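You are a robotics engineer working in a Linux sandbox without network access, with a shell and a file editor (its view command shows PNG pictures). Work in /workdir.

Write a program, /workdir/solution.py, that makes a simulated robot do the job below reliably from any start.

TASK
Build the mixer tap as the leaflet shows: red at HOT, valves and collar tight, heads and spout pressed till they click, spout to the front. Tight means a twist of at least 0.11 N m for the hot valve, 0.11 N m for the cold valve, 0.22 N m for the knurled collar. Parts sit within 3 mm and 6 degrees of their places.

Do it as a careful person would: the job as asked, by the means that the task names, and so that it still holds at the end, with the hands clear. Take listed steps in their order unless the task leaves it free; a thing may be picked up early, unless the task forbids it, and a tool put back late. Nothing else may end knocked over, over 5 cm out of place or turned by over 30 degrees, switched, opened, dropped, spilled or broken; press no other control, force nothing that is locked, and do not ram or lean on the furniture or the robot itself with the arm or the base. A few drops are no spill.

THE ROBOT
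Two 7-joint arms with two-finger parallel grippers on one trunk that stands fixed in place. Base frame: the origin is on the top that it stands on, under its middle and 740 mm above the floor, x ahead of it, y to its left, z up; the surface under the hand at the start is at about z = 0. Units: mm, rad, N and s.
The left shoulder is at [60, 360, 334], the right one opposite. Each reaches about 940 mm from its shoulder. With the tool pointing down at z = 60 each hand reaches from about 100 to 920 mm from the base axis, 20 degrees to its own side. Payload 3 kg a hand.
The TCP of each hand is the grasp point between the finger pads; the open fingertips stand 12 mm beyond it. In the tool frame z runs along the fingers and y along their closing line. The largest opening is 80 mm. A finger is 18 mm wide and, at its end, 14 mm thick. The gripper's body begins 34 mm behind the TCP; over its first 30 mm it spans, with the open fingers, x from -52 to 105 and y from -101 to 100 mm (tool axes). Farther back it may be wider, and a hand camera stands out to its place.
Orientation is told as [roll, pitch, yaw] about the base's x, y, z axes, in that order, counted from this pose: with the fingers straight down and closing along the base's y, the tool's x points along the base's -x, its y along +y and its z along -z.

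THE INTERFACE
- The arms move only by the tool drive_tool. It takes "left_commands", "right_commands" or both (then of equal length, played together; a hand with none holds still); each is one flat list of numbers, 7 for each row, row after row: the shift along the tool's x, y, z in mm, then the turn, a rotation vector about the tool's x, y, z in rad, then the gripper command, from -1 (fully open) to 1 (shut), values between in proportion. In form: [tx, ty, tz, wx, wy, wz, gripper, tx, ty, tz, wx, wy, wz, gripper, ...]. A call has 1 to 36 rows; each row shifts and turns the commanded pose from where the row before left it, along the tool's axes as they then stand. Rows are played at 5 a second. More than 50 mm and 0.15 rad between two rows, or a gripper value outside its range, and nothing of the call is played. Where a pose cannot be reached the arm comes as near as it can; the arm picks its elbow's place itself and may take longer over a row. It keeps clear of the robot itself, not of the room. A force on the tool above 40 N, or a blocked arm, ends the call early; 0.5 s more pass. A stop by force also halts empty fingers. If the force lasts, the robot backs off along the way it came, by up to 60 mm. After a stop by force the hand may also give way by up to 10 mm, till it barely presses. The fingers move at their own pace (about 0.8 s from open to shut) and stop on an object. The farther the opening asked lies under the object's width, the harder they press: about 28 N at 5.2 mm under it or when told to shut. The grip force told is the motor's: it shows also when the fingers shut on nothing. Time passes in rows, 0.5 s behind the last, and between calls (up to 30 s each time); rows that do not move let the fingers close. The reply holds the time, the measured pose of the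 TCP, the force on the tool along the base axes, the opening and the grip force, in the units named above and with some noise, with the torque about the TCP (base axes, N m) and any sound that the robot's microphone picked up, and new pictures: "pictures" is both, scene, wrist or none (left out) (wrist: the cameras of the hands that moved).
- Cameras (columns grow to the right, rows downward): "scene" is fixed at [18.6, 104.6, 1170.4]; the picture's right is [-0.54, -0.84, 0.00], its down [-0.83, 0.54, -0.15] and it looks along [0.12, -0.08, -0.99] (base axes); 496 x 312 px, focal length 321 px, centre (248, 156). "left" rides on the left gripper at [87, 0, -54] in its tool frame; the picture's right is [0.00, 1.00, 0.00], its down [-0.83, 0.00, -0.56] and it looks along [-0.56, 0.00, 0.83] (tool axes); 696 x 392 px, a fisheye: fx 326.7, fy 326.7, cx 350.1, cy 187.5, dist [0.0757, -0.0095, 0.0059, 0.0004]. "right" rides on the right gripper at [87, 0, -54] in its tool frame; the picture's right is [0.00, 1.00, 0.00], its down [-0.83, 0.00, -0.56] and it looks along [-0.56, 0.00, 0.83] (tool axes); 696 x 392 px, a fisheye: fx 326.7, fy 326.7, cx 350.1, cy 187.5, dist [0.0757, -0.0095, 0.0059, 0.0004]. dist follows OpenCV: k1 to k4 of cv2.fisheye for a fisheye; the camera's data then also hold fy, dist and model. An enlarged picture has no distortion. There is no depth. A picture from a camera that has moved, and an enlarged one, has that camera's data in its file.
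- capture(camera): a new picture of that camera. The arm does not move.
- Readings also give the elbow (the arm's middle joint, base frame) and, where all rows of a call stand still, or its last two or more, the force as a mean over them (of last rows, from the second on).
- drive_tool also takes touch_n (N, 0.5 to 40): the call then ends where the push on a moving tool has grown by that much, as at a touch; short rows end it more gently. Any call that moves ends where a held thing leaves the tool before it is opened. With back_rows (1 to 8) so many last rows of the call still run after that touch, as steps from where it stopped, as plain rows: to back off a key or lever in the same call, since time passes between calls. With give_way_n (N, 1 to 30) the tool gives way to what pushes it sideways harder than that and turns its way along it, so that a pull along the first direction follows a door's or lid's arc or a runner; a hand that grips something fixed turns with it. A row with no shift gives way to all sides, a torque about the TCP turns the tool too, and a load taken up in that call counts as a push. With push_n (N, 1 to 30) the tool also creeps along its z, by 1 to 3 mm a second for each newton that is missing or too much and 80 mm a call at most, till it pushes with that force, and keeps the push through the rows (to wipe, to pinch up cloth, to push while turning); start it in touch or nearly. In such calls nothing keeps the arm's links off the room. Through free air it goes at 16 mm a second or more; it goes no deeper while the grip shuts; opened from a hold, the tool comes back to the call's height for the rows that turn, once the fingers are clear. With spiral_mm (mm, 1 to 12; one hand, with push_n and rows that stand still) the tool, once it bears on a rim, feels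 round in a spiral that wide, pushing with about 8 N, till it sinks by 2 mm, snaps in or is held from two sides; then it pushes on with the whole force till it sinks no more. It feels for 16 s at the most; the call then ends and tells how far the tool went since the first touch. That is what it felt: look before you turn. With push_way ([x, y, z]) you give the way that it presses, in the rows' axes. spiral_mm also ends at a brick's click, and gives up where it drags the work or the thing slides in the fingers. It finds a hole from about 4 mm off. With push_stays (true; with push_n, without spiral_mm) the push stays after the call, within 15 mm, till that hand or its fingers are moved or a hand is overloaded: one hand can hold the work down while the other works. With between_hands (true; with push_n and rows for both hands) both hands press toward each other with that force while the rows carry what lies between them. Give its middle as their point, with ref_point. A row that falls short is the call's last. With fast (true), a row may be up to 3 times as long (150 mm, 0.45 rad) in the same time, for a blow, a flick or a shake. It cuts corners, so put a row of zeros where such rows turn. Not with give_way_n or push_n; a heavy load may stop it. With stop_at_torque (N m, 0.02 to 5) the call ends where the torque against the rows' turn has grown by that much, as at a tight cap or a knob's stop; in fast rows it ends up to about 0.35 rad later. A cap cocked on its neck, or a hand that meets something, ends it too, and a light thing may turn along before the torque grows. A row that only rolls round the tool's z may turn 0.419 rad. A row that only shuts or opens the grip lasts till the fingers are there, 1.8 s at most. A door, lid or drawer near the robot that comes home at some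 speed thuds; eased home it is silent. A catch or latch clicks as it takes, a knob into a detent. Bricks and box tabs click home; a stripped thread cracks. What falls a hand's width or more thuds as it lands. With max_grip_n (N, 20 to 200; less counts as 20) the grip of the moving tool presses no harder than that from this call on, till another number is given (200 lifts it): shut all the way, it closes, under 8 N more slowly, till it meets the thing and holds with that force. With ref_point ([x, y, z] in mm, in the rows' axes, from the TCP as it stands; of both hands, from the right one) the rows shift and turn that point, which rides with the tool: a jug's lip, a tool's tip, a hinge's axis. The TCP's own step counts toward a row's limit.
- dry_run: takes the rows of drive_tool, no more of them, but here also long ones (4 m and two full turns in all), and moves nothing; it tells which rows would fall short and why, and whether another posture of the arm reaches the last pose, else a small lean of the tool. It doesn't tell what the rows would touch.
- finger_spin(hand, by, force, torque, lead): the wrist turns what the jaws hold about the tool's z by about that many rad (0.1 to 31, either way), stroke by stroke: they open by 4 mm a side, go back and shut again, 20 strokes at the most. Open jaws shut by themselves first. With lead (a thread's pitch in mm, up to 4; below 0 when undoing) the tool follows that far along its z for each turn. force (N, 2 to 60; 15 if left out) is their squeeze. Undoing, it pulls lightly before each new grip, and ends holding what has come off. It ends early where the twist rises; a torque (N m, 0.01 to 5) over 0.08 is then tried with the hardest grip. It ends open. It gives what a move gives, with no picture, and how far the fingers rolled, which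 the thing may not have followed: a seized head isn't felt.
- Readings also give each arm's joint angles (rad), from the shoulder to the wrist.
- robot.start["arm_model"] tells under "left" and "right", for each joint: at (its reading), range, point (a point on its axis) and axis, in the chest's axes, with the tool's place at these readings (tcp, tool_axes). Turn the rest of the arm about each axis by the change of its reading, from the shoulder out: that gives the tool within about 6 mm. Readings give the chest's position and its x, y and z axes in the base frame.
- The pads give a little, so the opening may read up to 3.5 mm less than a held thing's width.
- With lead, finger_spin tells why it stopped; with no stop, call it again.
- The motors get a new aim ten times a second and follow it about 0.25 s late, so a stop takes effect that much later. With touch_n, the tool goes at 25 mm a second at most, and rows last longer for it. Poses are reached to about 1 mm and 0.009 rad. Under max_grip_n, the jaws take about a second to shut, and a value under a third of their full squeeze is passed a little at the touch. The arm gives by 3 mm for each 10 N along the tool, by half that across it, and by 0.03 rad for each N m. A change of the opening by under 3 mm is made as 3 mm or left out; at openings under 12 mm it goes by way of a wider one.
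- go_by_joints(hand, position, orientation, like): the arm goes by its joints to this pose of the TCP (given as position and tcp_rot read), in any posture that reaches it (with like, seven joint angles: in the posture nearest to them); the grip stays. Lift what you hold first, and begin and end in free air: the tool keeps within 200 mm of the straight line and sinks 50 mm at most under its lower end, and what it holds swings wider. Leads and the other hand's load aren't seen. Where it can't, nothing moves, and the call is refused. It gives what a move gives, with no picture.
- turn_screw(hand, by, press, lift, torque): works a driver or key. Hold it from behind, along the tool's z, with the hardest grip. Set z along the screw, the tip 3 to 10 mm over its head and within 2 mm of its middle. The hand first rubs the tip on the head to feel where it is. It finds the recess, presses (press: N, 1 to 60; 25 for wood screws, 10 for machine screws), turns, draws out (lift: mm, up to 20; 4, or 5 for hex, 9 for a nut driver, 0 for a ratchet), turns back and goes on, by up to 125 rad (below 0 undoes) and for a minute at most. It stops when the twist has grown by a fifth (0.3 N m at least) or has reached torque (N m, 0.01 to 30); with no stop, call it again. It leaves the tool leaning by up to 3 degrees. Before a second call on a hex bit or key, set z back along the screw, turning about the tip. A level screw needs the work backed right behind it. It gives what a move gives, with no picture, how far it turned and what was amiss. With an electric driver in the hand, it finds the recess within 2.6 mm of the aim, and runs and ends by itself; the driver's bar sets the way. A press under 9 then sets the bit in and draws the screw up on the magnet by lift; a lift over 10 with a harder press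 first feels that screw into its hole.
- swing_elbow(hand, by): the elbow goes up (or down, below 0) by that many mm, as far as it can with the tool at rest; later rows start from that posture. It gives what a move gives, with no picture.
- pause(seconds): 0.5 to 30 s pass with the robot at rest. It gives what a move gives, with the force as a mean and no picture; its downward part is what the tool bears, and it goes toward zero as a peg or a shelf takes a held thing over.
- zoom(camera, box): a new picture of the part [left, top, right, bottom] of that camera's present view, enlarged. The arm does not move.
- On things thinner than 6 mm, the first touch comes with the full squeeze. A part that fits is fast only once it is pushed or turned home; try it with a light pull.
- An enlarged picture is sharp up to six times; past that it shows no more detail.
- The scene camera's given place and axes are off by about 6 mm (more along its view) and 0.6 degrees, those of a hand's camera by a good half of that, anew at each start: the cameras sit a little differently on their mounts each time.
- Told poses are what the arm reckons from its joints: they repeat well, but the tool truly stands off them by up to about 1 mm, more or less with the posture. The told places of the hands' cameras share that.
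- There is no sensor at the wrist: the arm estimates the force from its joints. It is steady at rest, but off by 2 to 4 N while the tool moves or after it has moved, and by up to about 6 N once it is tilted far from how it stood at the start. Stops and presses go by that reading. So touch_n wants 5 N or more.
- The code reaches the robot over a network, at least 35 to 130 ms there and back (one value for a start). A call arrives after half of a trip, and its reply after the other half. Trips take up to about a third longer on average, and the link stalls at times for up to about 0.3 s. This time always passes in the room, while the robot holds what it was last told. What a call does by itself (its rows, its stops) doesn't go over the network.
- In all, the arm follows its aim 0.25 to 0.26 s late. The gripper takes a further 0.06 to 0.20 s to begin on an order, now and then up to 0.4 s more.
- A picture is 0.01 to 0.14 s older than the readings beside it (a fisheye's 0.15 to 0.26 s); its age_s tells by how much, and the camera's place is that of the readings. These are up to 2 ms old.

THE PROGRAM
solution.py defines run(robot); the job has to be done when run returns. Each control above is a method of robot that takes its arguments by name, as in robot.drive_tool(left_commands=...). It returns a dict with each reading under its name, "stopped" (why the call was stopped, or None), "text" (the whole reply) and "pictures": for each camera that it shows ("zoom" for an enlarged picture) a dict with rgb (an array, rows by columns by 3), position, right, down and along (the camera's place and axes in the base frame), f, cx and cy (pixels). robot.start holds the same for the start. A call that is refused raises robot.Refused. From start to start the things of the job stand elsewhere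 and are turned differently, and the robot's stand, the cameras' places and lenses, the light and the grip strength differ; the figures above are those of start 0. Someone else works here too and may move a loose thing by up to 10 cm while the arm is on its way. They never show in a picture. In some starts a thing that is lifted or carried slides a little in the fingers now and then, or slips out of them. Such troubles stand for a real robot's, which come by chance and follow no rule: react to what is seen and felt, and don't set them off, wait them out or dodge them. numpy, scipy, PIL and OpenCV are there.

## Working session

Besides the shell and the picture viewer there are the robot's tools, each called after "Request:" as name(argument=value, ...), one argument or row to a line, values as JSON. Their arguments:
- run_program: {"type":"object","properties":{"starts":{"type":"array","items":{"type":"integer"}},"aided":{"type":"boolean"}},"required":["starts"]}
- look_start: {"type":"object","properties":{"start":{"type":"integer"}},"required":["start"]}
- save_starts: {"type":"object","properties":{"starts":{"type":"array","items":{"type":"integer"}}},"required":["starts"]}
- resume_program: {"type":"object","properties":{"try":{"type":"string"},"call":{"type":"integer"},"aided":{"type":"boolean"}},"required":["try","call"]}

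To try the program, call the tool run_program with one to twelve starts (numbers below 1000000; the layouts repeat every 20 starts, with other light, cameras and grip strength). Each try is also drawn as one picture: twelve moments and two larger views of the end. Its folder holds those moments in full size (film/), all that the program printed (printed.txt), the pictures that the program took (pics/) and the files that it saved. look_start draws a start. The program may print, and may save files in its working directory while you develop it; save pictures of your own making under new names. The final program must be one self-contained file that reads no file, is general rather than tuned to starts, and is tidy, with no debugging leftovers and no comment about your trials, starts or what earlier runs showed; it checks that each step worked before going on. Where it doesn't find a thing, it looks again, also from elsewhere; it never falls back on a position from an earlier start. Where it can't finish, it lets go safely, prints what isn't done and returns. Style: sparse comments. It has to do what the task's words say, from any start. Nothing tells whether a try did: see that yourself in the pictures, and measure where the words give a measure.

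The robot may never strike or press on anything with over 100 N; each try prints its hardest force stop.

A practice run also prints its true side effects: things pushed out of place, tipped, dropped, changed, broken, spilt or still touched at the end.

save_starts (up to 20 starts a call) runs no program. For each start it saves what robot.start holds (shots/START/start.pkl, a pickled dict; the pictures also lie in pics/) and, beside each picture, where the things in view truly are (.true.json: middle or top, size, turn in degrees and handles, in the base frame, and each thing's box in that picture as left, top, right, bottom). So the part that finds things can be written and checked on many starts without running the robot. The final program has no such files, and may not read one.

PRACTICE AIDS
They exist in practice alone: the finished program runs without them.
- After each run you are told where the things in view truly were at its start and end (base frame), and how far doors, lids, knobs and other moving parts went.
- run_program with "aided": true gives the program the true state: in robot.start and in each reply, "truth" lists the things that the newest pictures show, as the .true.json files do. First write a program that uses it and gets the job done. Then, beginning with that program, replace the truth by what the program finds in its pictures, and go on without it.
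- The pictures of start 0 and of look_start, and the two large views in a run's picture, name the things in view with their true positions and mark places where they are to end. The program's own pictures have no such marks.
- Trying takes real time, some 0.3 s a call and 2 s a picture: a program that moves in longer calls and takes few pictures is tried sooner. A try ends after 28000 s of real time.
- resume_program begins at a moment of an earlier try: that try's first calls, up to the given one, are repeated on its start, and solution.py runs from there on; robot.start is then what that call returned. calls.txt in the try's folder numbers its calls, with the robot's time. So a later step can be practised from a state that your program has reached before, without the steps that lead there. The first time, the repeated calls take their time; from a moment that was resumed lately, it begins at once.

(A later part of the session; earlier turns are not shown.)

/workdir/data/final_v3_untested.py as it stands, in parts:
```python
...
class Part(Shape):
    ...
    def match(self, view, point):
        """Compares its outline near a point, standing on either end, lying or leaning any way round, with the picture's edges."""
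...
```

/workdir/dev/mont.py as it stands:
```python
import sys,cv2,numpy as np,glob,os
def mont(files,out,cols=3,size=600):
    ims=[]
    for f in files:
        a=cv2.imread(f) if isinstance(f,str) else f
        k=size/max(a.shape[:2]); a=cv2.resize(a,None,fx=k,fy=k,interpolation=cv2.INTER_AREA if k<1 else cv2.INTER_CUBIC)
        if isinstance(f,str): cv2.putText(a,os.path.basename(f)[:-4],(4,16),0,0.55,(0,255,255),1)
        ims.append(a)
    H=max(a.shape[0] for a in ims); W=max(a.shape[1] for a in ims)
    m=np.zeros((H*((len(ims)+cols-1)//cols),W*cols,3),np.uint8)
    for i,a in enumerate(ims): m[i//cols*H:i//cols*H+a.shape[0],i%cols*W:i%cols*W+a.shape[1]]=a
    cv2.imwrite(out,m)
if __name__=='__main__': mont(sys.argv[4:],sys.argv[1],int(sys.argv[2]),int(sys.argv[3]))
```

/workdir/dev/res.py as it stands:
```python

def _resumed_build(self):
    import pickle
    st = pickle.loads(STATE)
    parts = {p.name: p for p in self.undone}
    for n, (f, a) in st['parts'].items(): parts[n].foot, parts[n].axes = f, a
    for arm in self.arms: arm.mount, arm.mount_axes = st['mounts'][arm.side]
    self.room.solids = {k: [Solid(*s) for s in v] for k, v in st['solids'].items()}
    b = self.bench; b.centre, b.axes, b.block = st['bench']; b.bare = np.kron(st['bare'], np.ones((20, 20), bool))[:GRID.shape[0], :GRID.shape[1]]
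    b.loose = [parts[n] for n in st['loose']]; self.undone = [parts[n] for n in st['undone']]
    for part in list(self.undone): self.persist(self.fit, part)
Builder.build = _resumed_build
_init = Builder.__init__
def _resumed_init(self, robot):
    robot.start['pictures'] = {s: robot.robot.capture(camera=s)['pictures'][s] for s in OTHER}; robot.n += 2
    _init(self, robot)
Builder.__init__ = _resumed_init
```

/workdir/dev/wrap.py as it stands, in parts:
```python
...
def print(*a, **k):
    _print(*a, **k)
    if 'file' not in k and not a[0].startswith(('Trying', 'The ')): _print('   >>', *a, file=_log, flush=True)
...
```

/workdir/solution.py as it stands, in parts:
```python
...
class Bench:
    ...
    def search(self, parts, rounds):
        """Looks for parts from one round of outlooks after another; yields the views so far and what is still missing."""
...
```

```bash
cd /workdir; cat src/e_plan*.py | head -190; grep -n -A8 "^class Head" src/f_parts.py | cut -c1-200; grep -n -A28 "^def hand_balls" src/*.py | cut -d- -f3- | cut -c1-220
```

```text
# ---------------------------------------------------------------- planning

OTHER = {'left': 'right', 'right': 'left'}
PARKED = [np.array([swing, -0.45, 0, 1.45, 0, 2.0, -0.8]) for swing in (0., -0.8, -1.55)]
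SWING = np.array([1, 1, 1, 1, 0.7, 0.7, 0.4])
STRAY_TOP = 45.  # A part that was moved unseen may stand anywhere.
Grips = namedtuple('Grips', 'p R opening penalty')
Stance = namedtuple('Stance', 'merit arm p R opening hover posture parking')


def alike(q, other):
    return abs(q - other).max() < 0.25


class Room:
    """What stands on the bench, and collision-free ways around it."""

    def __init__(self, arms):
        self.arms = arms
        self.solids = {'unseen': [Solid([600, 0, 0], [450, 1000, 280])]}
        self.set_walls(np.array([225., 200., 0.]))
        self.random = np.random.default_rng(0)
        self.failed = []

    def set_walls(self, tap):
        """The back wall, its shelf and the side wall, which stand fixed around the tap."""
        self.solids['walls'] = [Solid(at_height(tap, 0) + centre, half) for centre, half in (
            ([745, 0, 500], [200, 2000, 1500]), ([520, 0, 1240], [200, 2000, 500]), ([0, -1090, 500], [2000, 200, 1500]))]

    def thing_gap(self, balls, skip=()):
        flat = balls.reshape(-1, 4)
        low, high = (flat[:, :3] - flat[:, 3:]).min(0) - 60, (flat[:, :3] + flat[:, 3:]).max(0) + 60
        near = [s for name, solids in self.solids.items() if name not in skip for s in solids
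                if (s.centre + s.extent > low).all() and (s.centre - s.extent < high).all()]
        return solid_gap(balls, near)

    def link_gap(self, arm):
        return self.thing_gap(np.vstack(arm_balls(arm.side, arm.q, arm.tool())[3:7]))

    def gaps(self, side, q, tool, skip=(), others=None):
        """Free room of postures: toward the things, and toward the robot for each posture of the other arm."""
        balls = arm_balls(side, q, tool)
        outer, moving = np.concatenate(balls[3:7], -2), np.concatenate(balls[1:], -2)
        things = np.minimum(self.thing_gap(balls[7], skip), self.thing_gap(outer) - 15)
        things = np.minimum(things, (outer[..., 2] - outer[..., 3]).min(-1) - 15)
        own = np.minimum.reduce([solid_gap(moving, MAST), solid_gap(np.concatenate(balls[5:], -2), PLINTHS),
                                 ball_gap(np.concatenate(balls[5:], -2), np.concatenate(balls[:2], -2)),
                                 ball_gap(np.concatenate(balls[6:], -2), balls[2]), 2 * ball_gap(balls[5], balls[2]) - 30,
                                 ball_gap(balls[7], balls[5][..., :5, :]) + 8]) - 2
        other = self.arms[OTHER[side]]
        between = [0.7 * (ball_gap(moving, np.vstack(arm_balls(other.side, o, other.tool()))) - 26)
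                   for o in ([other.q] if others is None else others)]
        return things, np.minimum(own, between)

    def chain(self, side, points, R, tool, skip=(), roll_room=0.):
        """The best run of neighbouring postures through points: (merit, postures, parking of the other arm)."""
        sets = [postures(side, p, R) for p in points]
        if not all(len(s) for s in sets):
            return None
        run = [sets[0]]
        for s in sets[1:]:
            run.append(s[((run[-1][:, None] - s) ** 2).sum(-1).argmin(1)])
        run = np.stack(run, 1)
        lengths = np.linalg.norm(np.diff(points, axis=0), axis=1)
        swerve = (abs(np.diff(run, axis=1)).max(-1) / (0.15 + lengths / 110)).max(-1, initial=0)
        margin = joint_margin(run).min(1)
        roll = np.minimum(run[..., 6] - JOINT_RANGE[6, 0], JOINT_RANGE[6, 1] - run[..., 6]).min(1)
        elbow = forward(side, run[:, 0])[0][3][:, 2]
        merit = (1.5 * np.sqrt(np.minimum(margin / 0.3, 1)) - 1.5 - np.maximum(swerve - 0.4, 0)
                 - np.maximum(480 - elbow, 0) / 400 - 0.12 * abs(run[:, 0, [2, 4]]).sum(1) - 0.05 * abs(run[:, 0, 6] + 0.8))
        order = [i for i in np.argsort(-merit) if swerve[i] < 1 and margin[i] > 0.03 and roll[i] > roll_room][:24]
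        if not order:
            return None
        other = self.arms[OTHER[side]]
        parkings = [other.q] if self.arms[side].load or other.load else [
            q for q in PARKED if self.thing_gap(np.vstack(arm_balls(other.side, q, other.tool())[3:])) > 20]
        things, robot = self.gaps(side, run[order], tool, skip, parkings)
        robot = np.minimum(robot.min(-1), 25)
        things, free = things.min(-1), robot.max(0)
        merit = np.where((things > 1) & (free > 0.5), merit[order] + 0.6 * np.log(np.maximum(free, 0.5) / 25), -np.inf)
        i = merit.argmax()
        if merit[i] == -np.inf:
            return None
        return merit[i], run[order[i]], parkings[np.argmax(robot[:, i] * [1 if alike(q, other.q) else 0.7 for q in parkings])]

    def hand_room(self, hands, skip):
        """Free room of hands: toward the things, and toward the robot's fixed parts."""
        lowest = (hands[..., 2] - hands[..., 3]).min(-1)
        return np.minimum(self.thing_gap(hands, skip), np.where(lowest > 0.5, np.inf, lowest)), solid_gap(hands, MAST + PLINTHS + COLUMNS) - 2

    def roomiest(self, family, skip):
        """A spread of grips from family(dice), each bettered step by step toward more room for the hand."""
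        dice = self.random.random((30, 120, 5))
        dice[..., 0] = np.linspace(0, 1, 120)
        for spread in (0.2, 0.15, 0.1, 0.06, 0.03, 0):
            grips = family(dice.reshape(-1, 5))
            room = np.array(self.hand_room(placed(hand_balls(grips.opening), grips.p, grips.R), skip))
            merits = (0.55 * np.log(np.clip(room, 2, [[12], [25]])) + np.minimum(room - 2, 0)).sum(0) - grips.penalty
            best = dice[merits.reshape(30, 120).argmax(0), np.arange(120)]
            dice = np.clip(best + spread * self.random.normal(0, [0.15, 1, 1, 1, 1], dice.shape), 0, 1)
            dice[0] = best
        return family(best)

    def stance(self, arms, grips, rise, skip=(), sweep=0., watched=None):
        """The best of the arms and grips to work in, coming straight from `rise` away; or None."""
        tools, hovers = hand_balls(grips.opening), grips.p + rise
        hands = np.concatenate([placed(tools, grips.p + share * rise, grips.R) for share in (0, 0.15, 0.4, 0.7, 1)]
                               + [placed(tools, grips.p, grips.R @ turn(2, sweep * k / 4)) for k in range(-4, 5) if sweep], -2)
        things, robot = self.hand_room(hands, skip)
        order = np.flatnonzero((things > 1.5) & (robot > 0.5))
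        merits = 0.5 * np.log(np.minimum(things[order] / 12, 1)) - grips.penalty[order]
        if watched is not None and len(order):
            merits -= 2 * self.hidden_share((hovers + grips.R @ MOUNT)[order], watched, skip)
        hopes = merits + 0.6 * np.log(np.minimum(robot[order] / 25, 1))
        best = None
        for hope, merit, i in sorted(zip(hopes, merits, order), reverse=True)[:150]:
            for arm in arms:
                doubt = sum(failed.arm is arm and np.linalg.norm(failed.p - grips.p[i]) < 15
                            and np.linalg.norm(failed.R - grips.R[i]) < 0.3 for failed in self.failed)
                found = (best is None or hope - doubt > best.merit + 0.1) and self.chain(
                    arm.side, [hovers[i], grips.p[i]], grips.R[i], tools[i], skip, sweep)
                if found and (best is None or merit - doubt + found[0] > best.merit):
                    best = Stance(merit - doubt + found[0], arm, *(v[i] for v in grips[:3]), hovers[i], found[1][0], found[2])
        return best

    def hidden_share(self, eyes, points, skip):
        lines = points[:, None] + (eyes[:, None] - points)[:, :, None] * np.linspace(0, 1, 30)[:, None] ** 2
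        return (self.thing_gap(np.concatenate([lines, 0 * lines[..., :1]], -1), skip) < 0).mean(1)

    @contextmanager
    def trying(self, stance):
        """A stance in which something goes wrong stays on the list of those to shun."""
        self.failed.append(stance)
        yield
        self.failed.pop()

    def take_up(self, stance):
        other = self.arms[OTHER[stance.arm.side]]
        with self.trying(stance):
            if not alike(other.q, stance.parking):
                if not any(alike(stance.arm.q, q) for q in PARKED) and any(alike(other.q, q) for q in PARKED):
                    self.travel(stance.arm, PARKED[0])
                self.travel(other, stance.parking)
            self.travel(stance.arm, stance.posture)

    def way(self, arm, goal, margin):
        """Postures that lead to the goal by straight joint moves: the direct way, bent until it keeps clear."""
        tool, ends = arm.tool(), np.array([arm.q, goal])
        _, _, end_points, end_axes = forward(arm.side, ends)

        def free(q):
            things, robot = self.gaps(arm.side, q, tool)
            _, _, p, R = forward(arm.side, q)
            hand = placed(tool, p, R)
            return np.stack([things, (hand[..., 2] - hand[..., 3]).min(-1) - STRAY_TOP, 2 * robot[0], 200 * joint_margin(q), poise(p, R)], -1)

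        def poise(p, R):
            """A load is carried level, low and without detours."""
            if arm.load is None:
                return np.full(p.shape[:-1], 100.)
            tilt = np.linalg.norm(R[..., None, 2, :] - end_axes[:, 2], axis=-1).sum(-1) - np.linalg.norm(end_axes[0, 2] - end_axes[1, 2])
            detour = np.linalg.norm(p[..., None, :] - end_points, axis=-1).sum(-1) - np.linalg.norm(end_points[0] - end_points[1])
            return 70 / (1 + 1.3 * tilt + detour / 120)

        def lack(q, share=1.):
            away = abs(q[..., None, :] - ends).max(-1)[..., None]
            wanted = np.minimum(margin, (at_ends + 60 * away).min(-2))
            return np.maximum(np.minimum(wanted, share * wanted) - free(q), 0)

        def clear(a, b, share):
            return not lack(np.linspace(a, b, int(np.linalg.norm((b - a) * SWING) / 0.03) + 2), share).any()

        def corners(x):
            return np.vstack([ends[0], x.reshape(-1, 7), ends[1]])

        def cost(x):
            return np.r_[lack(blend @ corners(x)).ravel(), strides @ corners(x).ravel()]

        def slopes(x):
            nudged = lack((blend @ corners(x))[:, None] + 1e-3 * np.eye(8, 7, -1))
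            rise = np.einsum('njk,nc->nkcj', (nudged[:, 1:] - nudged[:, :1]) / 1e-3, blend)
            return np.vstack([rise.reshape(-1, 42), strides])[:, 7:-7]

        at_ends = free(ends) - 2
        if clear(*ends, 0.8):
            return [goal]
        blend = np.maximum(1 - abs(np.linspace(0, 5, 41)[1:-1, None] - np.arange(6)), 0)
        strides = 12 * np.kron(np.diff(np.eye(6), axis=0), np.diag(SWING))
324:class Head(ColouredPart):
325-    sections = ((0, 21.5, 20.6, PLAIN), (21.5, 26.3, 20.6, COLOURED), (26.3, 29.5, 15, COLOURED), (29.5, 32, 7, COLOURED))
326-    pieces = ((BODY, (0, 17), (6, 20.8), (21.5, 20.8)), (CAP, (21.5, 20.6), (26.5, 20.6), (30.5, 15), (32, 7)),
327-              (FACE, (0, 17)), (BODY, (0, 5.3)))
328-    on_side = np.pi / 2
329-    rings = ((21.6, 21, LIGHT, NEAR), (26.8, 20.6, FAINT, NEAR), (0, 17.5, FAINT, NEAR), (27.2, 20, LIGHT, FAR))
330-    width, grip_height = 42, 19
331-    entry, rest, home, clicks = 142, 126.3, 126.3, True
332-
src/b_kin.py:70:def hand_balls(opening):
    finger = FINGER_BALLS + np.multiply.outer(opening, [[0, 0.5, 0, 0]])
    return np.concatenate([np.broadcast_to(HAND_BALLS, finger.shape[:-2] + HAND_BALLS.shape), finger, finger * [1, -1, 1, 1]], -2)


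def arm_balls(side, q, tool):
    """Balls of the foot, of each link and of the tool."""
    origins, axes, p, R = forward(side, q)
    mirror = [1, JOINT_SIGN[side][0], 1, 1]
    links = [placed(balls * mirror, *frame) for balls, *frame in zip(LINK_BALLS, origins, axes)]
    return [placed(FOOT_BALLS, origins[0], np.eye(3)), *links, placed(tool, p, R)]


def ball_gap(a, b):
    square = ((a[..., :3] ** 2).sum(-1)[..., :, None] + (b[..., :3] ** 2).sum(-1)[..., None, :]
              - 2 * a[..., :3] @ np.swapaxes(b[..., :3], -1, -2))
    return (np.sqrt(abs(square)) - a[..., :, None, 3] - b[..., None, :, 3]).min((-1, -2))


class Solid:
    """A box with rounded edges, or with barrel=True an upright cylinder."""

    def __init__(self, centre, half, axes=np.eye(3), radius=0., barrel=False):
        self.centre, self.half = np.asarray(centre, float), np.asarray(half, float)
        self.axes, self.radius, self.barrel = axes, radius, barrel
        self.extent = abs(axes) @ (self.half[[0, 0, 1]] if barrel else self.half) + radius

    def distance(self, points):
        p = abs((points - self.centre) @ self.axes)
```

```bash
cd /workdir; cat dev/mkres.sh; cat dev/mk.sh; ls dev; grep -n -E "force|limit" runs/059_start124/printed.txt | head; grep -h "passed its limit" runs/057_start96/log.txt runs/058_start69/log.txt runs/058_start84/log.txt | cut -c1-250
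```

```text
# mkres.sh RUN CALL : build a solution that resumes from state_CALL.pkl
cd /workdir; python -c "print('STATE =',open('runs/$1/state_$2.pkl','rb').read())" > tmp/state.py; sh dev/mk.sh tmp/state.py dev/res.py $3
cd /workdir; cat src/[a-z]_*.py $@ dev/wrap.py > solution.py
ba.pkl
ba.py
base.py
brief.sh
e1.py
e2.py
e3.py
e4.py
e5.py
ed.py
exp_lib.py
fake.py
final.sh
fing.py
guard.py
held.py
holds.py
kin.py
lg.py
lg.sh
lib.py
meas.py
mk.sh
mkres.sh
mont.py
notes.py
probe.py
res.py
s1.py
seg.sh
segs.npy
show.py
slid.py
sm.py
sp_holds.py
t_chg.py
t_chg2.py
t_d3.py
t_de.py
t_drag.py
t_drag2.py
t_drop0.py
t_fall.py
t_hold.py
t_ident.py
t_l3.py
t_l4.py
t_leaf.py
t_lean.py
t_lean2.py
t_look.py
t_mount.py
t_ms.py
t_neg.py
t_plan.py
t_prof.py
t_pull.py
t_push.py
t_rec.py
t_ref.py
t_seat.py
t_shape.py
t_shape2.py
t_sp.py
t_sp118.py
t_sp2.py
t_sp3.py
t_sp4.py
t_sph.py
t_sph2.py
t_stem.py
t_surv.py
t_top.py
t_way.py
t_ways.py
t_why.py
twist.py
wrap.py
x1.py
x2.py
x3.py
x4.py
x5.py
x6.py
x7.py
x8.py
1967 roll<stroke<tighten drive r  3450.7 [272.9, 122.8, 122.6] [-0.007, -0.051, 1.643] F [-0.4, 18.0, 0.6] Tz 0.01 w 29.0 q [ 0.89  0.29  0.25  2.34 -0.11  0.48 -0.42] stopped in row 1 (right hand): the force on the tool passed its limit at 44 N (the
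337 set_opening<stroke<tighten drive r  502.0 [273.1, 289.6, 118.7] [0.002, 0.003, -2.92] F [-0.1, -5.4, 1.6] Tz -0.06 w 20.9 q [ 0.48  1.01  1.    1.6  -0.94  1.08 -1.61] stopped in row 1 (right hand): the force on the tool passed its limit at 46 N 
638 set_opening<stroke<tighten drive r  1076.3 [274.1, 100.2, 122.0] [0.003, -0.002, 2.454] F [-1.9, -2.4, -1.2] Tz 0.0 w 40.9 q [ 0.52  0.3   0.58  2.36 -0.31  0.55 -1.1 ] stopped in row 1 (right hand): the force on the tool passed its limit at 47 N
```

```bash
cd /workdir; sed -n 1,69p src/b_kin.py | cut -c1-200; cat dev/lib.py | head -40
```

```text
# ---------------------------------------------------------------- the arms' geometry

SHOULDER = {'left': np.array([60., 360., 334.]), 'right': np.array([60., -360., 334.])}
JOINT_SIGN = {'left': np.array([-1., 1, -1, 1, -1, 1, -1]), 'right': np.ones(7)}
JOINT_RANGE = np.array([[-2.862, 2.862], [-1.728, 1.728], [-2.862, 2.862], [0.6, 3.037],
                        [-2.862, 2.862], [-0.576, 3.124], [-3.648, 2.077]])
UPPER_ARM, FOREARM, WRIST_TO_TCP = np.array([82.5, 0, 316]), np.array([-82.5, 0, 384]), np.array([-88., 0, 207])
# Balls (x, y, z, radius) that cover each link, in its own axes.
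FOOT_BALLS = np.array([[0, 0, -290, 75], [-80, 0, -290, 85], [0, 0, -220, 62], [0, 0, -165, 58]], float)
LINK_BALLS = [np.array(balls, float) for balls in (
    [[0, -78, 0, 57], [0, -30, 0, 60], [0, -40, -60, 58], [0, 0, -115, 60]],
    [[0, 78, 0, 57], [0, 30, 0, 60], [0, 40, 60, 58], [0, 0, 115, 60], [0, 0, 170, 58]],
    [[0, 0, 220, 58], [35, 20, 270, 58], [82, 60, 316, 54], [82, 20, 316, 56]],
    [[0, -20, 0, 56], [0, -60, 0, 54], [-45, -20, 45, 58], [-82, 0, 95, 58]],
    [[0, 0, -225, 57], [0, 35, -175, 48], [0, 70, -125, 36], [0, 85, -70, 38], [0, 82, 0, 52], [0, 35, 0, 50]],
    [[0, -5, 0, 52], [-88, 0, -38, 48], [-88, 0, 15, 47]])]
HAND_BALLS = np.array(
    [[0, y, -54, 21] for y in range(-82, 83, 20)] + [[0, y, -86, 26] for y in (-78, -52, 52, 78)]
    + [[0, y, -86, 33] for y in (-20, 20)] + [[x, y, -42, 9] for x in (-11, 11) for y in (-93, 93)]
    + [[0, 0, -137, 47], [0, 68, -125, 27], [0, -68, -125, 27], [0, 92, -112, 16], [0, -92, -112, 16],
       [-36, 0, -68, 22], [-43, -8, -51, 13], [-43, 8, -51, 13], [58, 0, -82, 14], [93, 0, -64, 21]], float)
FINGER_BALLS = np.array([[x, 7, z, 7] for x in (-3.5, 3.5) for z in (5.5, -2)] + [[0, 15, -13, 11], [0, 20, -27, 12]])


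def forward(side, q):
    """Origins and axes of the links, the TCP and the tool's axes, for any stack of postures."""
    q = np.asarray(q, float) * JOINT_SIGN[side]
    axes = [turn(2, q[..., 0])]
    for joint in range(1, 7):
        axes.append(axes[-1] @ turn(2 - joint % 2, q[..., joint]))
    elbow = SHOULDER[side] + axes[2] @ UPPER_ARM
    wrist = elbow + axes[3] @ FOREARM
    origins = [SHOULDER[side] + 0 * elbow] * 3 + [elbow, wrist, wrist]
    return origins, axes[:6], wrist + axes[5] @ WRIST_TO_TCP, axes[6]


def postures(side, p, R):
    """The postures within the joints' ranges that reach a pose, up to four for each angle of the last joint."""
    q7 = np.linspace(*JOINT_RANGE[6], 80) * JOINT_SIGN[side][6]
    R6 = R @ turn(2, -q7)
    back = SHOULDER[side] - (p - R6 @ WRIST_TO_TCP)
    a, b = np.linalg.norm(UPPER_ARM), np.linalg.norm(FOREARM)
    found = []
    with np.errstate(invalid='ignore'):
        q4 = np.arccos(UPPER_ARM @ FOREARM / (a * b)) + np.arccos(((back ** 2).sum(1) - a * a - b * b) / (2 * a * b))
        u = -(turn(1, -q4) @ UPPER_ARM + FOREARM)
        v = np.einsum('nji,nj->ni', R6, back)
        lean = np.arcsin(-v[:, 1] / u[:, 0])
        for q5 in (lean, wrap(np.pi - lean)):
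            q6 = wrap(np.arctan2(u[:, 0] * np.cos(q5), u[:, 2]) - np.arctan2(v[:, 0], v[:, 2]), 1.3)
            R3 = R6 @ turn(1, -q6) @ turn(2, -q5) @ turn(1, -q4)
            for s in (1, -1):
                found.append(np.stack([np.arctan2(s * R3[:, 1, 2], s * R3[:, 0, 2]), s * np.arccos(R3[:, 2, 2]),
                                       np.arctan2(s * R3[:, 2, 1], -s * R3[:, 2, 0]), q4, q5, q6, q7], 1))
        q = np.vstack(found) * JOINT_SIGN[side]
        return q[joint_margin(q) > 0]


def joint_margin(q):
    return np.minimum(q - JOINT_RANGE[:, 0], JOINT_RANGE[:, 1] - q).min(-1)


def placed(balls, origin, axes):
    centres = origin[..., None, :] + balls[..., :3] @ np.swapaxes(axes, -1, -2)
    return np.concatenate([centres, np.broadcast_to(balls[..., 3:], centres.shape[:-1] + (1,))], -1)


import pickle,glob,json,os,sys
from mont import mont
for f in sorted(glob.glob('/workdir/src/[a-z]_*.py')): exec(compile(open(f).read(),f,'exec'))
np.set_printoptions(precision=2,suppress=True,linewidth=170)
def asview(d):
    v=View.__new__(View); v.__dict__.update(d); v.rgb=v.rgb.astype(np.float32); return v
def ortho(v,P0,ex,ey,hx,hy,res,grid=5,gamma=1):
    xs=np.arange(-hx,hx,res); ys=np.arange(hy,-hy,-res)
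    P=np.array(P0)+xs[None,:,None]*np.array(ex)+ys[:,None,None]*np.array(ey)
    uv=v.project(P).astype(np.float32)
    im=(255*(cv2.remap(v.rgb,uv[...,0],uv[...,1],cv2.INTER_LINEAR)[...,::-1]/255)**gamma).astype(np.uint8)
    if grid:
        o=im.copy()
        for g in range(-int(hx//grid)*grid,int(hx),grid):
            u=int((g+hx)/res); cv2.line(o,(u,0),(u,im.shape[0]),(255,0,0),1); cv2.putText(im,str(g),(u+2,12),0,0.35,(0,0,255),1)
        for g in range(-int(hy//grid)*grid,int(hy),grid):
            w=int((hy-g)/res); cv2.line(o,(0,w),(im.shape[1],w),(255,0,0),1); cv2.putText(im,str(g),(2,w-2),0,0.35,(0,0,255),1)
        im=cv2.addWeighted(im,0.75,o,0.25,0)
    return im
def survey_data(i):
    out,zooms,truth=pickle.load(open(f'/workdir/data/s{i}.pkl','rb'))
    return [asview(v) for v in out],[asview(v) for v in zooms],truth
def overlay(v,p,foot,axes,half=40,size=320):
    c=foot+axes[:,2]*p.height/2; k=size/2/half/v.scale(c)
    M=np.column_stack([k*np.eye(2),size/2-k*v.project(c)])
    im=cv2.warpAffine(v.rgb[...,::-1].astype(np.uint8),M,(size,size))
    rs=[(z,r) for z,r,_ in p.rings] or [(z,s[2]) for s in p.sections for z in s[:2]]
    for z,r in rs:
        uv=v.project(foot+(r*heading(ROUND)+z*UP)@axes.T)*k+M[:,2]
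        for u in uv: cv2.circle(im,tuple(np.int32(u*16)),8,(0,255,0),-1,cv2.LINE_AA,4)
    return im
def run_views(name):
    vs=pickle.load(open(f'/workdir/runs/{name}/views.pkl','rb'))
    return [LazyView(d) for d in vs]
class LazyView(View):
    def __init__(s,d): s.jpg=d.pop('rgb'); s.__dict__.update(d)
    rgb=property(lambda s: cv2.imdecode(s.jpg,1)[...,::-1].astype(np.float32))
def tag(v):
    im=np.ascontiguousarray(np.nan_to_num(v.rgb[...,::-1]).astype(np.uint8)); cv2.putText(im,f'{v.call} {v.who[v.who[0]=="view_of"]}',(8,34),0,1.1,(0,255,255),2); return im
def marked(v,part,foot,axes,k=1,col=(0,255,0),im=None):
```

```bash
cd /workdir; cat > dev/t_pop.py <<'E'
import re,glob,numpy as np
rows=[]
for f in sorted(glob.glob('/workdir/runs/0[4-6]*/log.txt')):
    prev=None
    for l in open(f):
        m=re.match(r'(\d+) (\S+) drive (\w) (\{.*?\})? ?([\d.]+) \[(.*?)\] \[(.*?)\] F \[(.*?)\] Tz (\S+) w (\S+) q \[(.*?)\](.*)',l)
        if not m: continue
        cur=dict(call=int(m[1]),who=m[2],side=m[3],opt=m[4] or '',p=np.array(eval(m[6])),r=np.array(eval(m[7])),w=float(m[10]),rest=m[12],f=f[14:-8],q=np.array(m[11].split(),float))
        if prev and 'stroke' in cur['who'] and 'stroke' in prev['who']:
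            rows.append((prev,cur))
        prev=cur
print(len(rows))
for kind,sel in (('stroke free',lambda a,b:'stop_at' in b['opt'] and 'stopped' not in b['rest']),('stroke stopped',lambda a,b:'stop_at' in b['opt'] and 'stopped' in b['rest']),('other',lambda a,b:'stop_at' not in b['opt'])):
  for part,ps in (('valve',lambda a:a['w']<36),('collar',lambda a:a['w']>=36)):
    d=np.array([b['p'][2]-a['p'][2] for a,b in rows if sel(a,b) and ps(a)])
    print(kind,part,len(d),np.percentile(d,[0,1,50,99,100]).round(1))
for a,b in rows:
    if abs(b['p'][2]-a['p'][2])>2: print(b['f'],b['call'],b['who'][:12],b['side'],a['p'],b['p'],a['w'],b['w'],b['r'],b['rest'][:90])
E
python dev/t_pop.py | cut -c1-250 | tail -40
```

```text
10421
stroke free valve 1846 [-1.4 -0.5 -0.2  0.3  2.3]
stroke free collar 471 [-0.9 -0.7 -0.3  0.1  1.1]
stroke stopped valve 157 [-0.4 -0.3  0.   0.3  0.5]
stroke stopped collar 53 [-0.5 -0.5  0.   3.3  5.9]
other valve 6204 [-1.4 -0.5  0.   1.1  2.7]
other collar 1690 [-2.6 -0.9  0.   1.2  2.4]
057_start85 217 roll<stroke< l [275.4   9.8 116.4] [275.7  10.3 118.5] 33.8 33.8 [-0.007 -0.003  0.365] 
057_start96 1968 roll<stroke< r [272.9 122.8 122.6] [272.9 129.4 125.3] 29.0 2.1 [-0.002 -0.07   1.543] 
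057_start96 1976 set_opening< r [266.3 132.4 126.3] [261.3 128.8 123.7] 53.2 0.0 [-0.04  -0.051  2.456] 
057_start96 1977 roll<stroke< r [261.3 128.8 123.7] [272.6 129.5 126. ] 0.0 0.0 [ 0.016 -0.071  1.405] 
058_start84 609 line<stroke< r [274.9 102.3 120.1] [278.8 100.9 122.3] 52.8 52.8 [-0.007 -0.007  2.445] 
058_start84 621 line<stroke< r [273.9  97.1 119.7] [279.3 104.3 122.1] 52.8 53.9 [-9.000e-03 -2.000e-03  2.452e+00] 
058_start84 637 line<stroke< r [274.1  97.7 120. ] [279.8 104.3 122.1] 52.8 55.3 [-0.013 -0.005  2.449] 
065_start130 735 roll<stroke< l [ 275.3 -100.3  119.4] [ 275.8 -100.7  121.6] 52.7 52.7 [ 0.002  0.002 -1.209] 
065_start131 807 roll<stroke< r [2.753e+02 1.000e-01 1.218e+02] [275.4  -1.  127.7] 42.2 38.9 [-0.009 -0.01   1.508]  stopped in row 10 (right hand): the force on the tool passed its limit at 123 N (the read
```

```bash
cd /workdir; cat > dev/x9.py <<'E'
import numpy as np, re
N=120
def run(robot):
    rng=np.random.default_rng(1)
    S=dict(robot.start); side='right'
    def drive(rows,w,**o):
        g=float(np.clip(1-w/40,-1,1))
        r=robot.drive_tool(**{side+'_commands':[float(v) for row in rows for v in (*row,g)]},**o); S.update(r); return r
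    yaw=lambda: S[side+'_tcp_rot'][2]
    P=lambda: np.array(S[side+'_position'])
    W=lambda: S[side+'_grip_width']
    def roll(a,w,step=0.11,**o):
        n=int(abs(a)/step)+1
        return drive([[0,0,0,0,0,a/n]]*n,w,**o)
    def grip(w): drive([[0]*6]*2,w)
    print(P(),yaw(),W())
    z0=P()[2]
    grip(53)
    for i in range(N):
        roll(yaw()-2.456,53); grip(0); w0=W(); p0=P()
        r=roll(np.pi/3,0,stop_at_torque=0.52)
        st=r['stopped'] or ''
        m=re.search(r'at (\d+) N',st)
        print(i,'w',w0,W(),'yaw',round(yaw(),2),'dp',(P()-p0).round(1),'Tz',S[side+'_torque'][2],'FORCE '+m[1] if m else st[:22].replace('stopped in ',''))
        grip(53)
        if P()[2]-z0>2.5 or P()[2]-z0<-2: drive([[0,0,(P()[2]-z0)/4,0,0,0]]*4,53)
        if st:
            roll(yaw()-(1.42+rng.uniform(0,0.1)),53); grip(0)
            roll(-rng.uniform(0.5,0.98),0); grip(53)
E
cp dev/x9.py solution.py
```

```text
(no output)
```

Request:
resume_program(
  try="065_start131",
  call=800,
)

```text
start 131: the program ran to its end; ended at 2862 s after 935 calls; force stops 1, the hardest at 40 N; side effects: none; picture: runs/066_start131/film.png
truly, at the start (base frame, mm): valve shroud middle [392.0, 424.0, 22.0], turned -35.0 degrees; valve shroud middle [188.0, 137.0, 22.0], turned 74.0 degrees; spout bush middle [375.0, 196.0, 13.0], turned -87.0 degrees; hot valve middle [311.0, 382.0, 11.0], turned -110.0 degrees; hot tap head middle [310.0, -334.0, 16.0], turned -98.0 degrees; cold valve middle [315.0, 263.0, 33.0], turned -90.0 degrees; cold tap head middle [222.0, -330.0, 16.0], turned -120.0 degrees; knurled collar middle [174.0, -141.0, 10.0], turned -93.0 degrees; swan neck spout middle [317.0, -250.0, 115.0], turned -90.0 degrees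; leaflet middle [589.0, 77.0, 133.0], turned -105.0 degrees
truly, at the end (base frame, mm): valve shroud middle [276.0, -90.0, 104.0], turned -144.0 degrees; valve shroud middle [275.0, 90.0, 104.0], turned -93.0 degrees; spout bush middle [275.0, 0.0, 103.0], turned -145.0 degrees; hot valve middle [275.0, 90.0, 113.0], turned 31.0 degrees; hot tap head middle [275.0, 90.0, 143.0], turned -113.0 degrees; cold valve middle [275.0, -90.0, 113.0], turned 134.0 degrees; cold tap head middle [275.0, -90.0, 143.0], turned 37.0 degrees; knurled collar middle [275.0, 0.0, 109.0], turned 98.0 degrees; swan neck spout middle [317.0, -250.0, 115.0], turned -90.0 degrees; leaflet middle [589.0, 77.0, 133.0], turned -105.0 degrees
aw 1.43 dp [2.8 4.9 0.2] Tz 0.13 row 10 (rig
80 w 42.0 41.0 yaw 2.25 dp [ 0.4 -0.1 -0.3] Tz 0.09 row 4 (righ
81 w 42.7 41.0 yaw 1.63 dp [1.4 2.2 0.4] Tz 0.07 row 10 (rig
82 w 42.2 41.8 yaw 1.52 dp [1.9 4.7 1.1] Tz 0.0 row 10 (rig
83 w 42.0 41.0 yaw 1.66 dp [1.7 3.2 0.1] Tz -0.08 row 10 (rig
84 w 42.0 41.0 yaw 1.65 dp [1.8 3.2 0.4] Tz 0.14 row 10 (rig
85 w 42.7 41.3 yaw 1.59 dp [1.9 3.9 1.2] Tz 0.08 row 10 (rig
86 w 42.7 41.0 yaw 1.67 dp [2.6 3.1 0.6] Tz -0.19 row 9 (righ
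87 w 41.0 41.3 yaw 1.6 dp [2.4 3.8 0.6] Tz 0.13 row 10 (rig
88 w 42.2 41.0 yaw 1.64 dp [2.1 3.8 0.5] Tz -0.09 row 10 (rig
89 w 42.7 41.0 yaw 1.65 dp [2.6 3.2 0.5] Tz 0.15 row 10 (rig
90 w 41.8 41.0 yaw 1.66 dp [ 1.8  1.7 -0.1] Tz -0.25 row 9 (righ
91 w 40.8 42.0 yaw 1.5 dp [2.  4.4 0.2] Tz -0.02 row 10 (rig
92 w 42.0 41.0 yaw 1.66 dp [1.4 4.  0.3] Tz -0.13 row 10 (rig
93 w 42.7 41.0 yaw 1.63 dp [2.3 3.8 0.8] Tz 0.03 row 10 (rig
94 w 40.8 41.0 yaw 1.61 dp [ 2.6  3.7 -0.2] Tz 0.19 row 10 (rig
95 w 40.8 40.8 yaw 1.66 dp [ 2.3  0.8 -0.3] Tz -0.28 row 9 (righ
96 w 42.7 41.0 yaw 1.63 dp [1.5 2.7 0.5] Tz 0.19 row 9 (righ
97 w 42.7 41.0 yaw 1.67 dp [1.8 2.2 0.5] Tz -0.09 row 9 (righ
98 w 42.7 41.0 yaw 1.64 dp [2.1 3.3 0.8] Tz -0.03 row 9 (righ
99 w 42.7 42.5 yaw 1.42 dp [3.4 5.2 1.3] Tz 0.35 
100 w 42.2 41.0 yaw 2.25 dp [ 0.7  0.2 -0.4] Tz 0.07 row 4 (righ
101 w 42.7 41.0 yaw 1.64 dp [1.6 1.  0.3] Tz -0.05 row 10 (rig
102 w 42.7 41.3 yaw 1.6 dp [2.  2.2 0.5] Tz 0.04 row 9 (righ
103 w 41.0 41.0 yaw 1.63 dp [ 1.3  2.7 -0.3] Tz -0.03 row 10 (rig
104 w 42.7 41.3 yaw 1.57 dp [1.8 3.9 0.9] Tz 0.04 row 10 (rig
105 w 42.7 42.5 yaw 1.42 dp [3.2 4.9 0.8] Tz 0.34 
106 w 42.2 41.5 yaw 2.2 dp [0.  0.6 0. ] Tz 0.12 row 4 (righ
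107 w 42.2 41.0 yaw 1.63 dp [1.7 1.7 0. ] Tz 0.05 row 10 (rig
108 w 42.0 42.2 yaw 1.46 dp [2.4 5.1 0.5] Tz 0.01 row 10 (rig
109 w 42.0 42.2 yaw 1.43 dp [4.3 5.1 1.2] Tz 0.3 
110 w 42.2 41.3 yaw 2.23 dp [ 0.4  0.5 -0.1] Tz 0.33 row 4 (righ
111 w 42.7 41.0 yaw 1.65 dp [2.2 0.8 0.2] Tz -0.21 row 10 (rig
112 w 42.7 41.0 yaw 1.65 dp [1.4 1.8 0.2] Tz -0.1 row 9 (righ
113 w 42.7 41.0 yaw 1.64 dp [1.5 2.9 1.1] Tz 0.12 row 10 (rig
114 w 42.7 41.0 yaw 1.66 dp [1.7 2.1 0.5] Tz -0.3 row 9 (righ
115 w 42.2 41.0 yaw 1.64 dp [1.5 3.3 0.3] Tz 0.06 row 10 (rig
116 w 41.0 41.0 yaw 1.64 dp [1.9 2.2 0.2] Tz 0.06 row 10 (rig
117 w 42.7 41.3 yaw 1.59 dp [1.9 3.8 0.6] Tz 0.12 row 10 (rig
118 w 42.7 41.0 yaw 1.68 dp [1.7 2.4 0.6] Tz -0.19 row 9 (righ
119 w 40.8 41.3 yaw 1.59 dp [1.8 3.5 0.1] Tz 0.21 row 10 (rig
```

```bash
cd /workdir; head -45 runs/066_start131/printed.txt; grep FORCE runs/066_start131/printed.txt
```

```text
[ 2.753e+02 -2.000e-01  1.206e+02] 1.407 52.6
0 w 41.0 41.0 yaw 1.41 dp [-0.5 -0.5 -0.3] Tz 0.03 
1 w 42.2 42.5 yaw 1.42 dp [-0.1  0.  -0.2] Tz 0.02 row 10 (rig
2 w 40.8 40.8 yaw 1.65 dp [-0.1  0.  -0.1] Tz -0.33 row 10 (rig
3 w 41.3 40.8 yaw 1.63 dp [-0.2  0.2 -0.1] Tz -0.2 row 10 (rig
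4 w 42.7 40.8 yaw 1.67 dp [-0.1 -0.1  0.1] Tz -0.22 row 9 (righ
5 w 42.5 40.8 yaw 1.63 dp [-0.4  0.3  0.1] Tz -0.04 row 10 (rig
6 w 42.0 42.0 yaw 2.14 dp [0.  0.  0.1] Tz -0.14 row 5 (righ
7 w 42.2 40.8 yaw 1.66 dp [-0.1  0.2  0. ] Tz -0.12 row 9 (righ
8 w 41.5 40.8 yaw 1.67 dp [ 0.1  0.1 -0.1] Tz -0.21 row 9 (righ
9 w 42.5 40.8 yaw 1.66 dp [0.  0.2 0.1] Tz -0.23 row 9 (righ
10 w 42.7 40.8 yaw 1.65 dp [0.  0.2 0.1] Tz -0.16 row 9 (righ
11 w 42.5 41.0 yaw 1.61 dp [0.  0.4 0.1] Tz 0.15 row 10 (rig
12 w 42.7 40.8 yaw 1.63 dp [0.2 0.4 0.1] Tz 0.08 row 10 (rig
13 w 40.8 40.8 yaw 1.65 dp [0.3 0.5 0.1] Tz -0.33 row 10 (rig
14 w 41.3 40.8 yaw 1.62 dp [0.5 0.7 0. ] Tz 0.0 row 10 (rig
15 w 42.5 40.8 yaw 1.65 dp [0.7 0.5 0. ] Tz -0.21 row 10 (rig
16 w 40.8 40.8 yaw 1.61 dp [ 0.7  1.  -0.1] Tz -0.11 row 10 (rig
17 w 42.2 42.2 yaw 2.11 dp [0.3 0.3 0.4] Tz -0.21 row 5 (righ
18 w 41.8 41.0 yaw 1.65 dp [ 0.8  1.2 -0.1] Tz -0.11 row 10 (rig
19 w 41.0 41.0 yaw 1.64 dp [ 0.7  0.7 -0.1] Tz -0.14 row 10 (rig
20 w 42.7 41.8 yaw 1.56 dp [ 0.7  0.3 -0.2] Tz 0.09 row 10 (rig
21 w 42.5 41.0 yaw 1.63 dp [0.5 1.3 0.3] Tz 0.05 row 10 (rig
22 w 41.0 41.0 yaw 1.66 dp [ 0.6  1.6 -0.3] Tz 0.03 row 10 (rig
23 w 42.7 41.0 yaw 1.61 dp [0.2 3.1 0.1] Tz 0.2 row 10 (rig
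24 w 42.7 41.3 yaw 1.58 dp [1.6 3.4 0.3] Tz 0.22 row 10 (rig
25 w 41.8 41.0 yaw 1.64 dp [ 1.4  2.5 -0.3] Tz -0.2 row 10 (rig
26 w 41.8 41.0 yaw 1.62 dp [1.6 3.1 0.4] Tz 0.24 row 10 (rig
27 w 41.0 42.5 yaw 1.42 dp [3.1 4.8 0.1] Tz 0.45 
28 w 42.2 41.5 yaw 2.21 dp [0.7 0.1 0. ] Tz 0.11 row 4 (righ
29 w 42.2 41.0 yaw 1.65 dp [1.6 1.8 0. ] Tz -0.24 row 10 (rig
30 w 42.0 42.5 yaw 2.11 dp [-0.2  1.9  0. ] Tz -0.03 row 5 (righ
31 w 40.8 41.0 yaw 1.63 dp [ 2.1  1.1 -0.4] Tz -0.22 row 10 (rig
32 w 42.7 41.5 yaw 1.55 dp [1.5 3.4 0.5] Tz 0.05 row 10 (rig
33 w 41.5 41.8 yaw 2.13 dp [-0.7  2.6 -0.1] Tz 0.08 row 4 (righ
34 w 41.8 42.5 yaw 1.43 dp [4.3 4.  0.7] Tz 0.54 
35 w 42.0 41.0 yaw 2.25 dp [ 0.5 -0.1  0. ] Tz 0.1 row 4 (righ
36 w 42.7 41.3 yaw 1.57 dp [2.6 3.6 1.1] Tz -0.01 row 10 (rig
37 w 42.7 41.3 yaw 1.56 dp [1.8 5.2 0.4] Tz 0.05 row 10 (rig
38 w 40.8 41.0 yaw 1.64 dp [ 2.   1.9 -0.6] Tz 0.09 row 10 (rig
39 w 42.7 42.5 yaw 1.42 dp [2.5 5.2 0.4] Tz 0.58 
40 w 42.5 41.3 yaw 2.2 dp [-1.6  2.8  0.1] Tz 0.03 row 5 (righ
41 w 42.7 41.0 yaw 1.64 dp [2.7 1.6 0.1] Tz -0.16 row 9 (righ
42 w 42.2 42.2 yaw 1.44 dp [3.  5.7 1.3] Tz 0.05 row 10 (rig
43 w 40.8 42.5 yaw 1.42 dp [3.2 5.7 0. ] Tz 0.37 
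```

```bash
cd /workdir; cp data/final_v2.py solution.py; cat >> dev/t_pop.py <<'E'
print('---- jitter by q2')
X=np.array([[abs(b['q'][1]),b['p'][2]-a['p'][2],b['q'][3]] for a,b in rows if a['w']>20 and b['w']>20 and 'line' not in b['who'] and 'line' not in a['who']])
for lo,hi in ((0,.1),(.1,.2),(.2,.35),(.35,.6),(.6,2)):
    d=X[(X[:,0]>=lo)&(X[:,0]<hi),1]
    print(lo,hi,len(d),(d>0.9).mean().round(3),(d<-0.9).mean().round(3),d.max().round(1))
import collections
C=collections.defaultdict(list)
for a,b in rows:
    if 'line' not in b['who'] and 'line' not in a['who']: C[b['f']].append(b['p'][2]-a['p'][2])
print(sorted([(round(float((np.array(d)>0.9).mean()),2),f) for f,d in C.items()])[-14:])
print(np.percentile([(np.array(d)>0.9).mean() for d in C.values()],[10,50,90]))
E
python dev/t_pop.py | sed -n '/----/,$p' | cut -c1-600; grep -n -i -E "force|limit" runs/066_start131/calls.txt | head; tail -3 runs/066_start131/calls.txt
```

```text
---- jitter by q2
0 0.1 2605 0.027 0.002 5.9
0.1 0.2 250 0.028 0.004 1.2
0.2 0.35 4031 0.024 0.003 2.2
0.35 0.6 1677 0.036 0.003 1.6
0.6 2 1390 0.01 0.006 1.3
[(0.03, '058_start88'), (0.03, '060_start116'), (0.03, '065_start129'), (0.03, '065_start138'), (0.04, '065_start136'), (0.04, '065_start139'), (0.05, '057_start81'), (0.05, '065_start130'), (0.05, '065_start137'), (0.06, '060_start124'), (0.06, '065_start128'), (0.06, '065_start131'), (0.07, '058_start96'), (0.08, '058_start84')]
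[0.00943999 0.02833789 0.0595213 ]
1733 2857.5 s drive_tool
1734 2859.6 s drive_tool
1735 2861.8 s drive_tool
```

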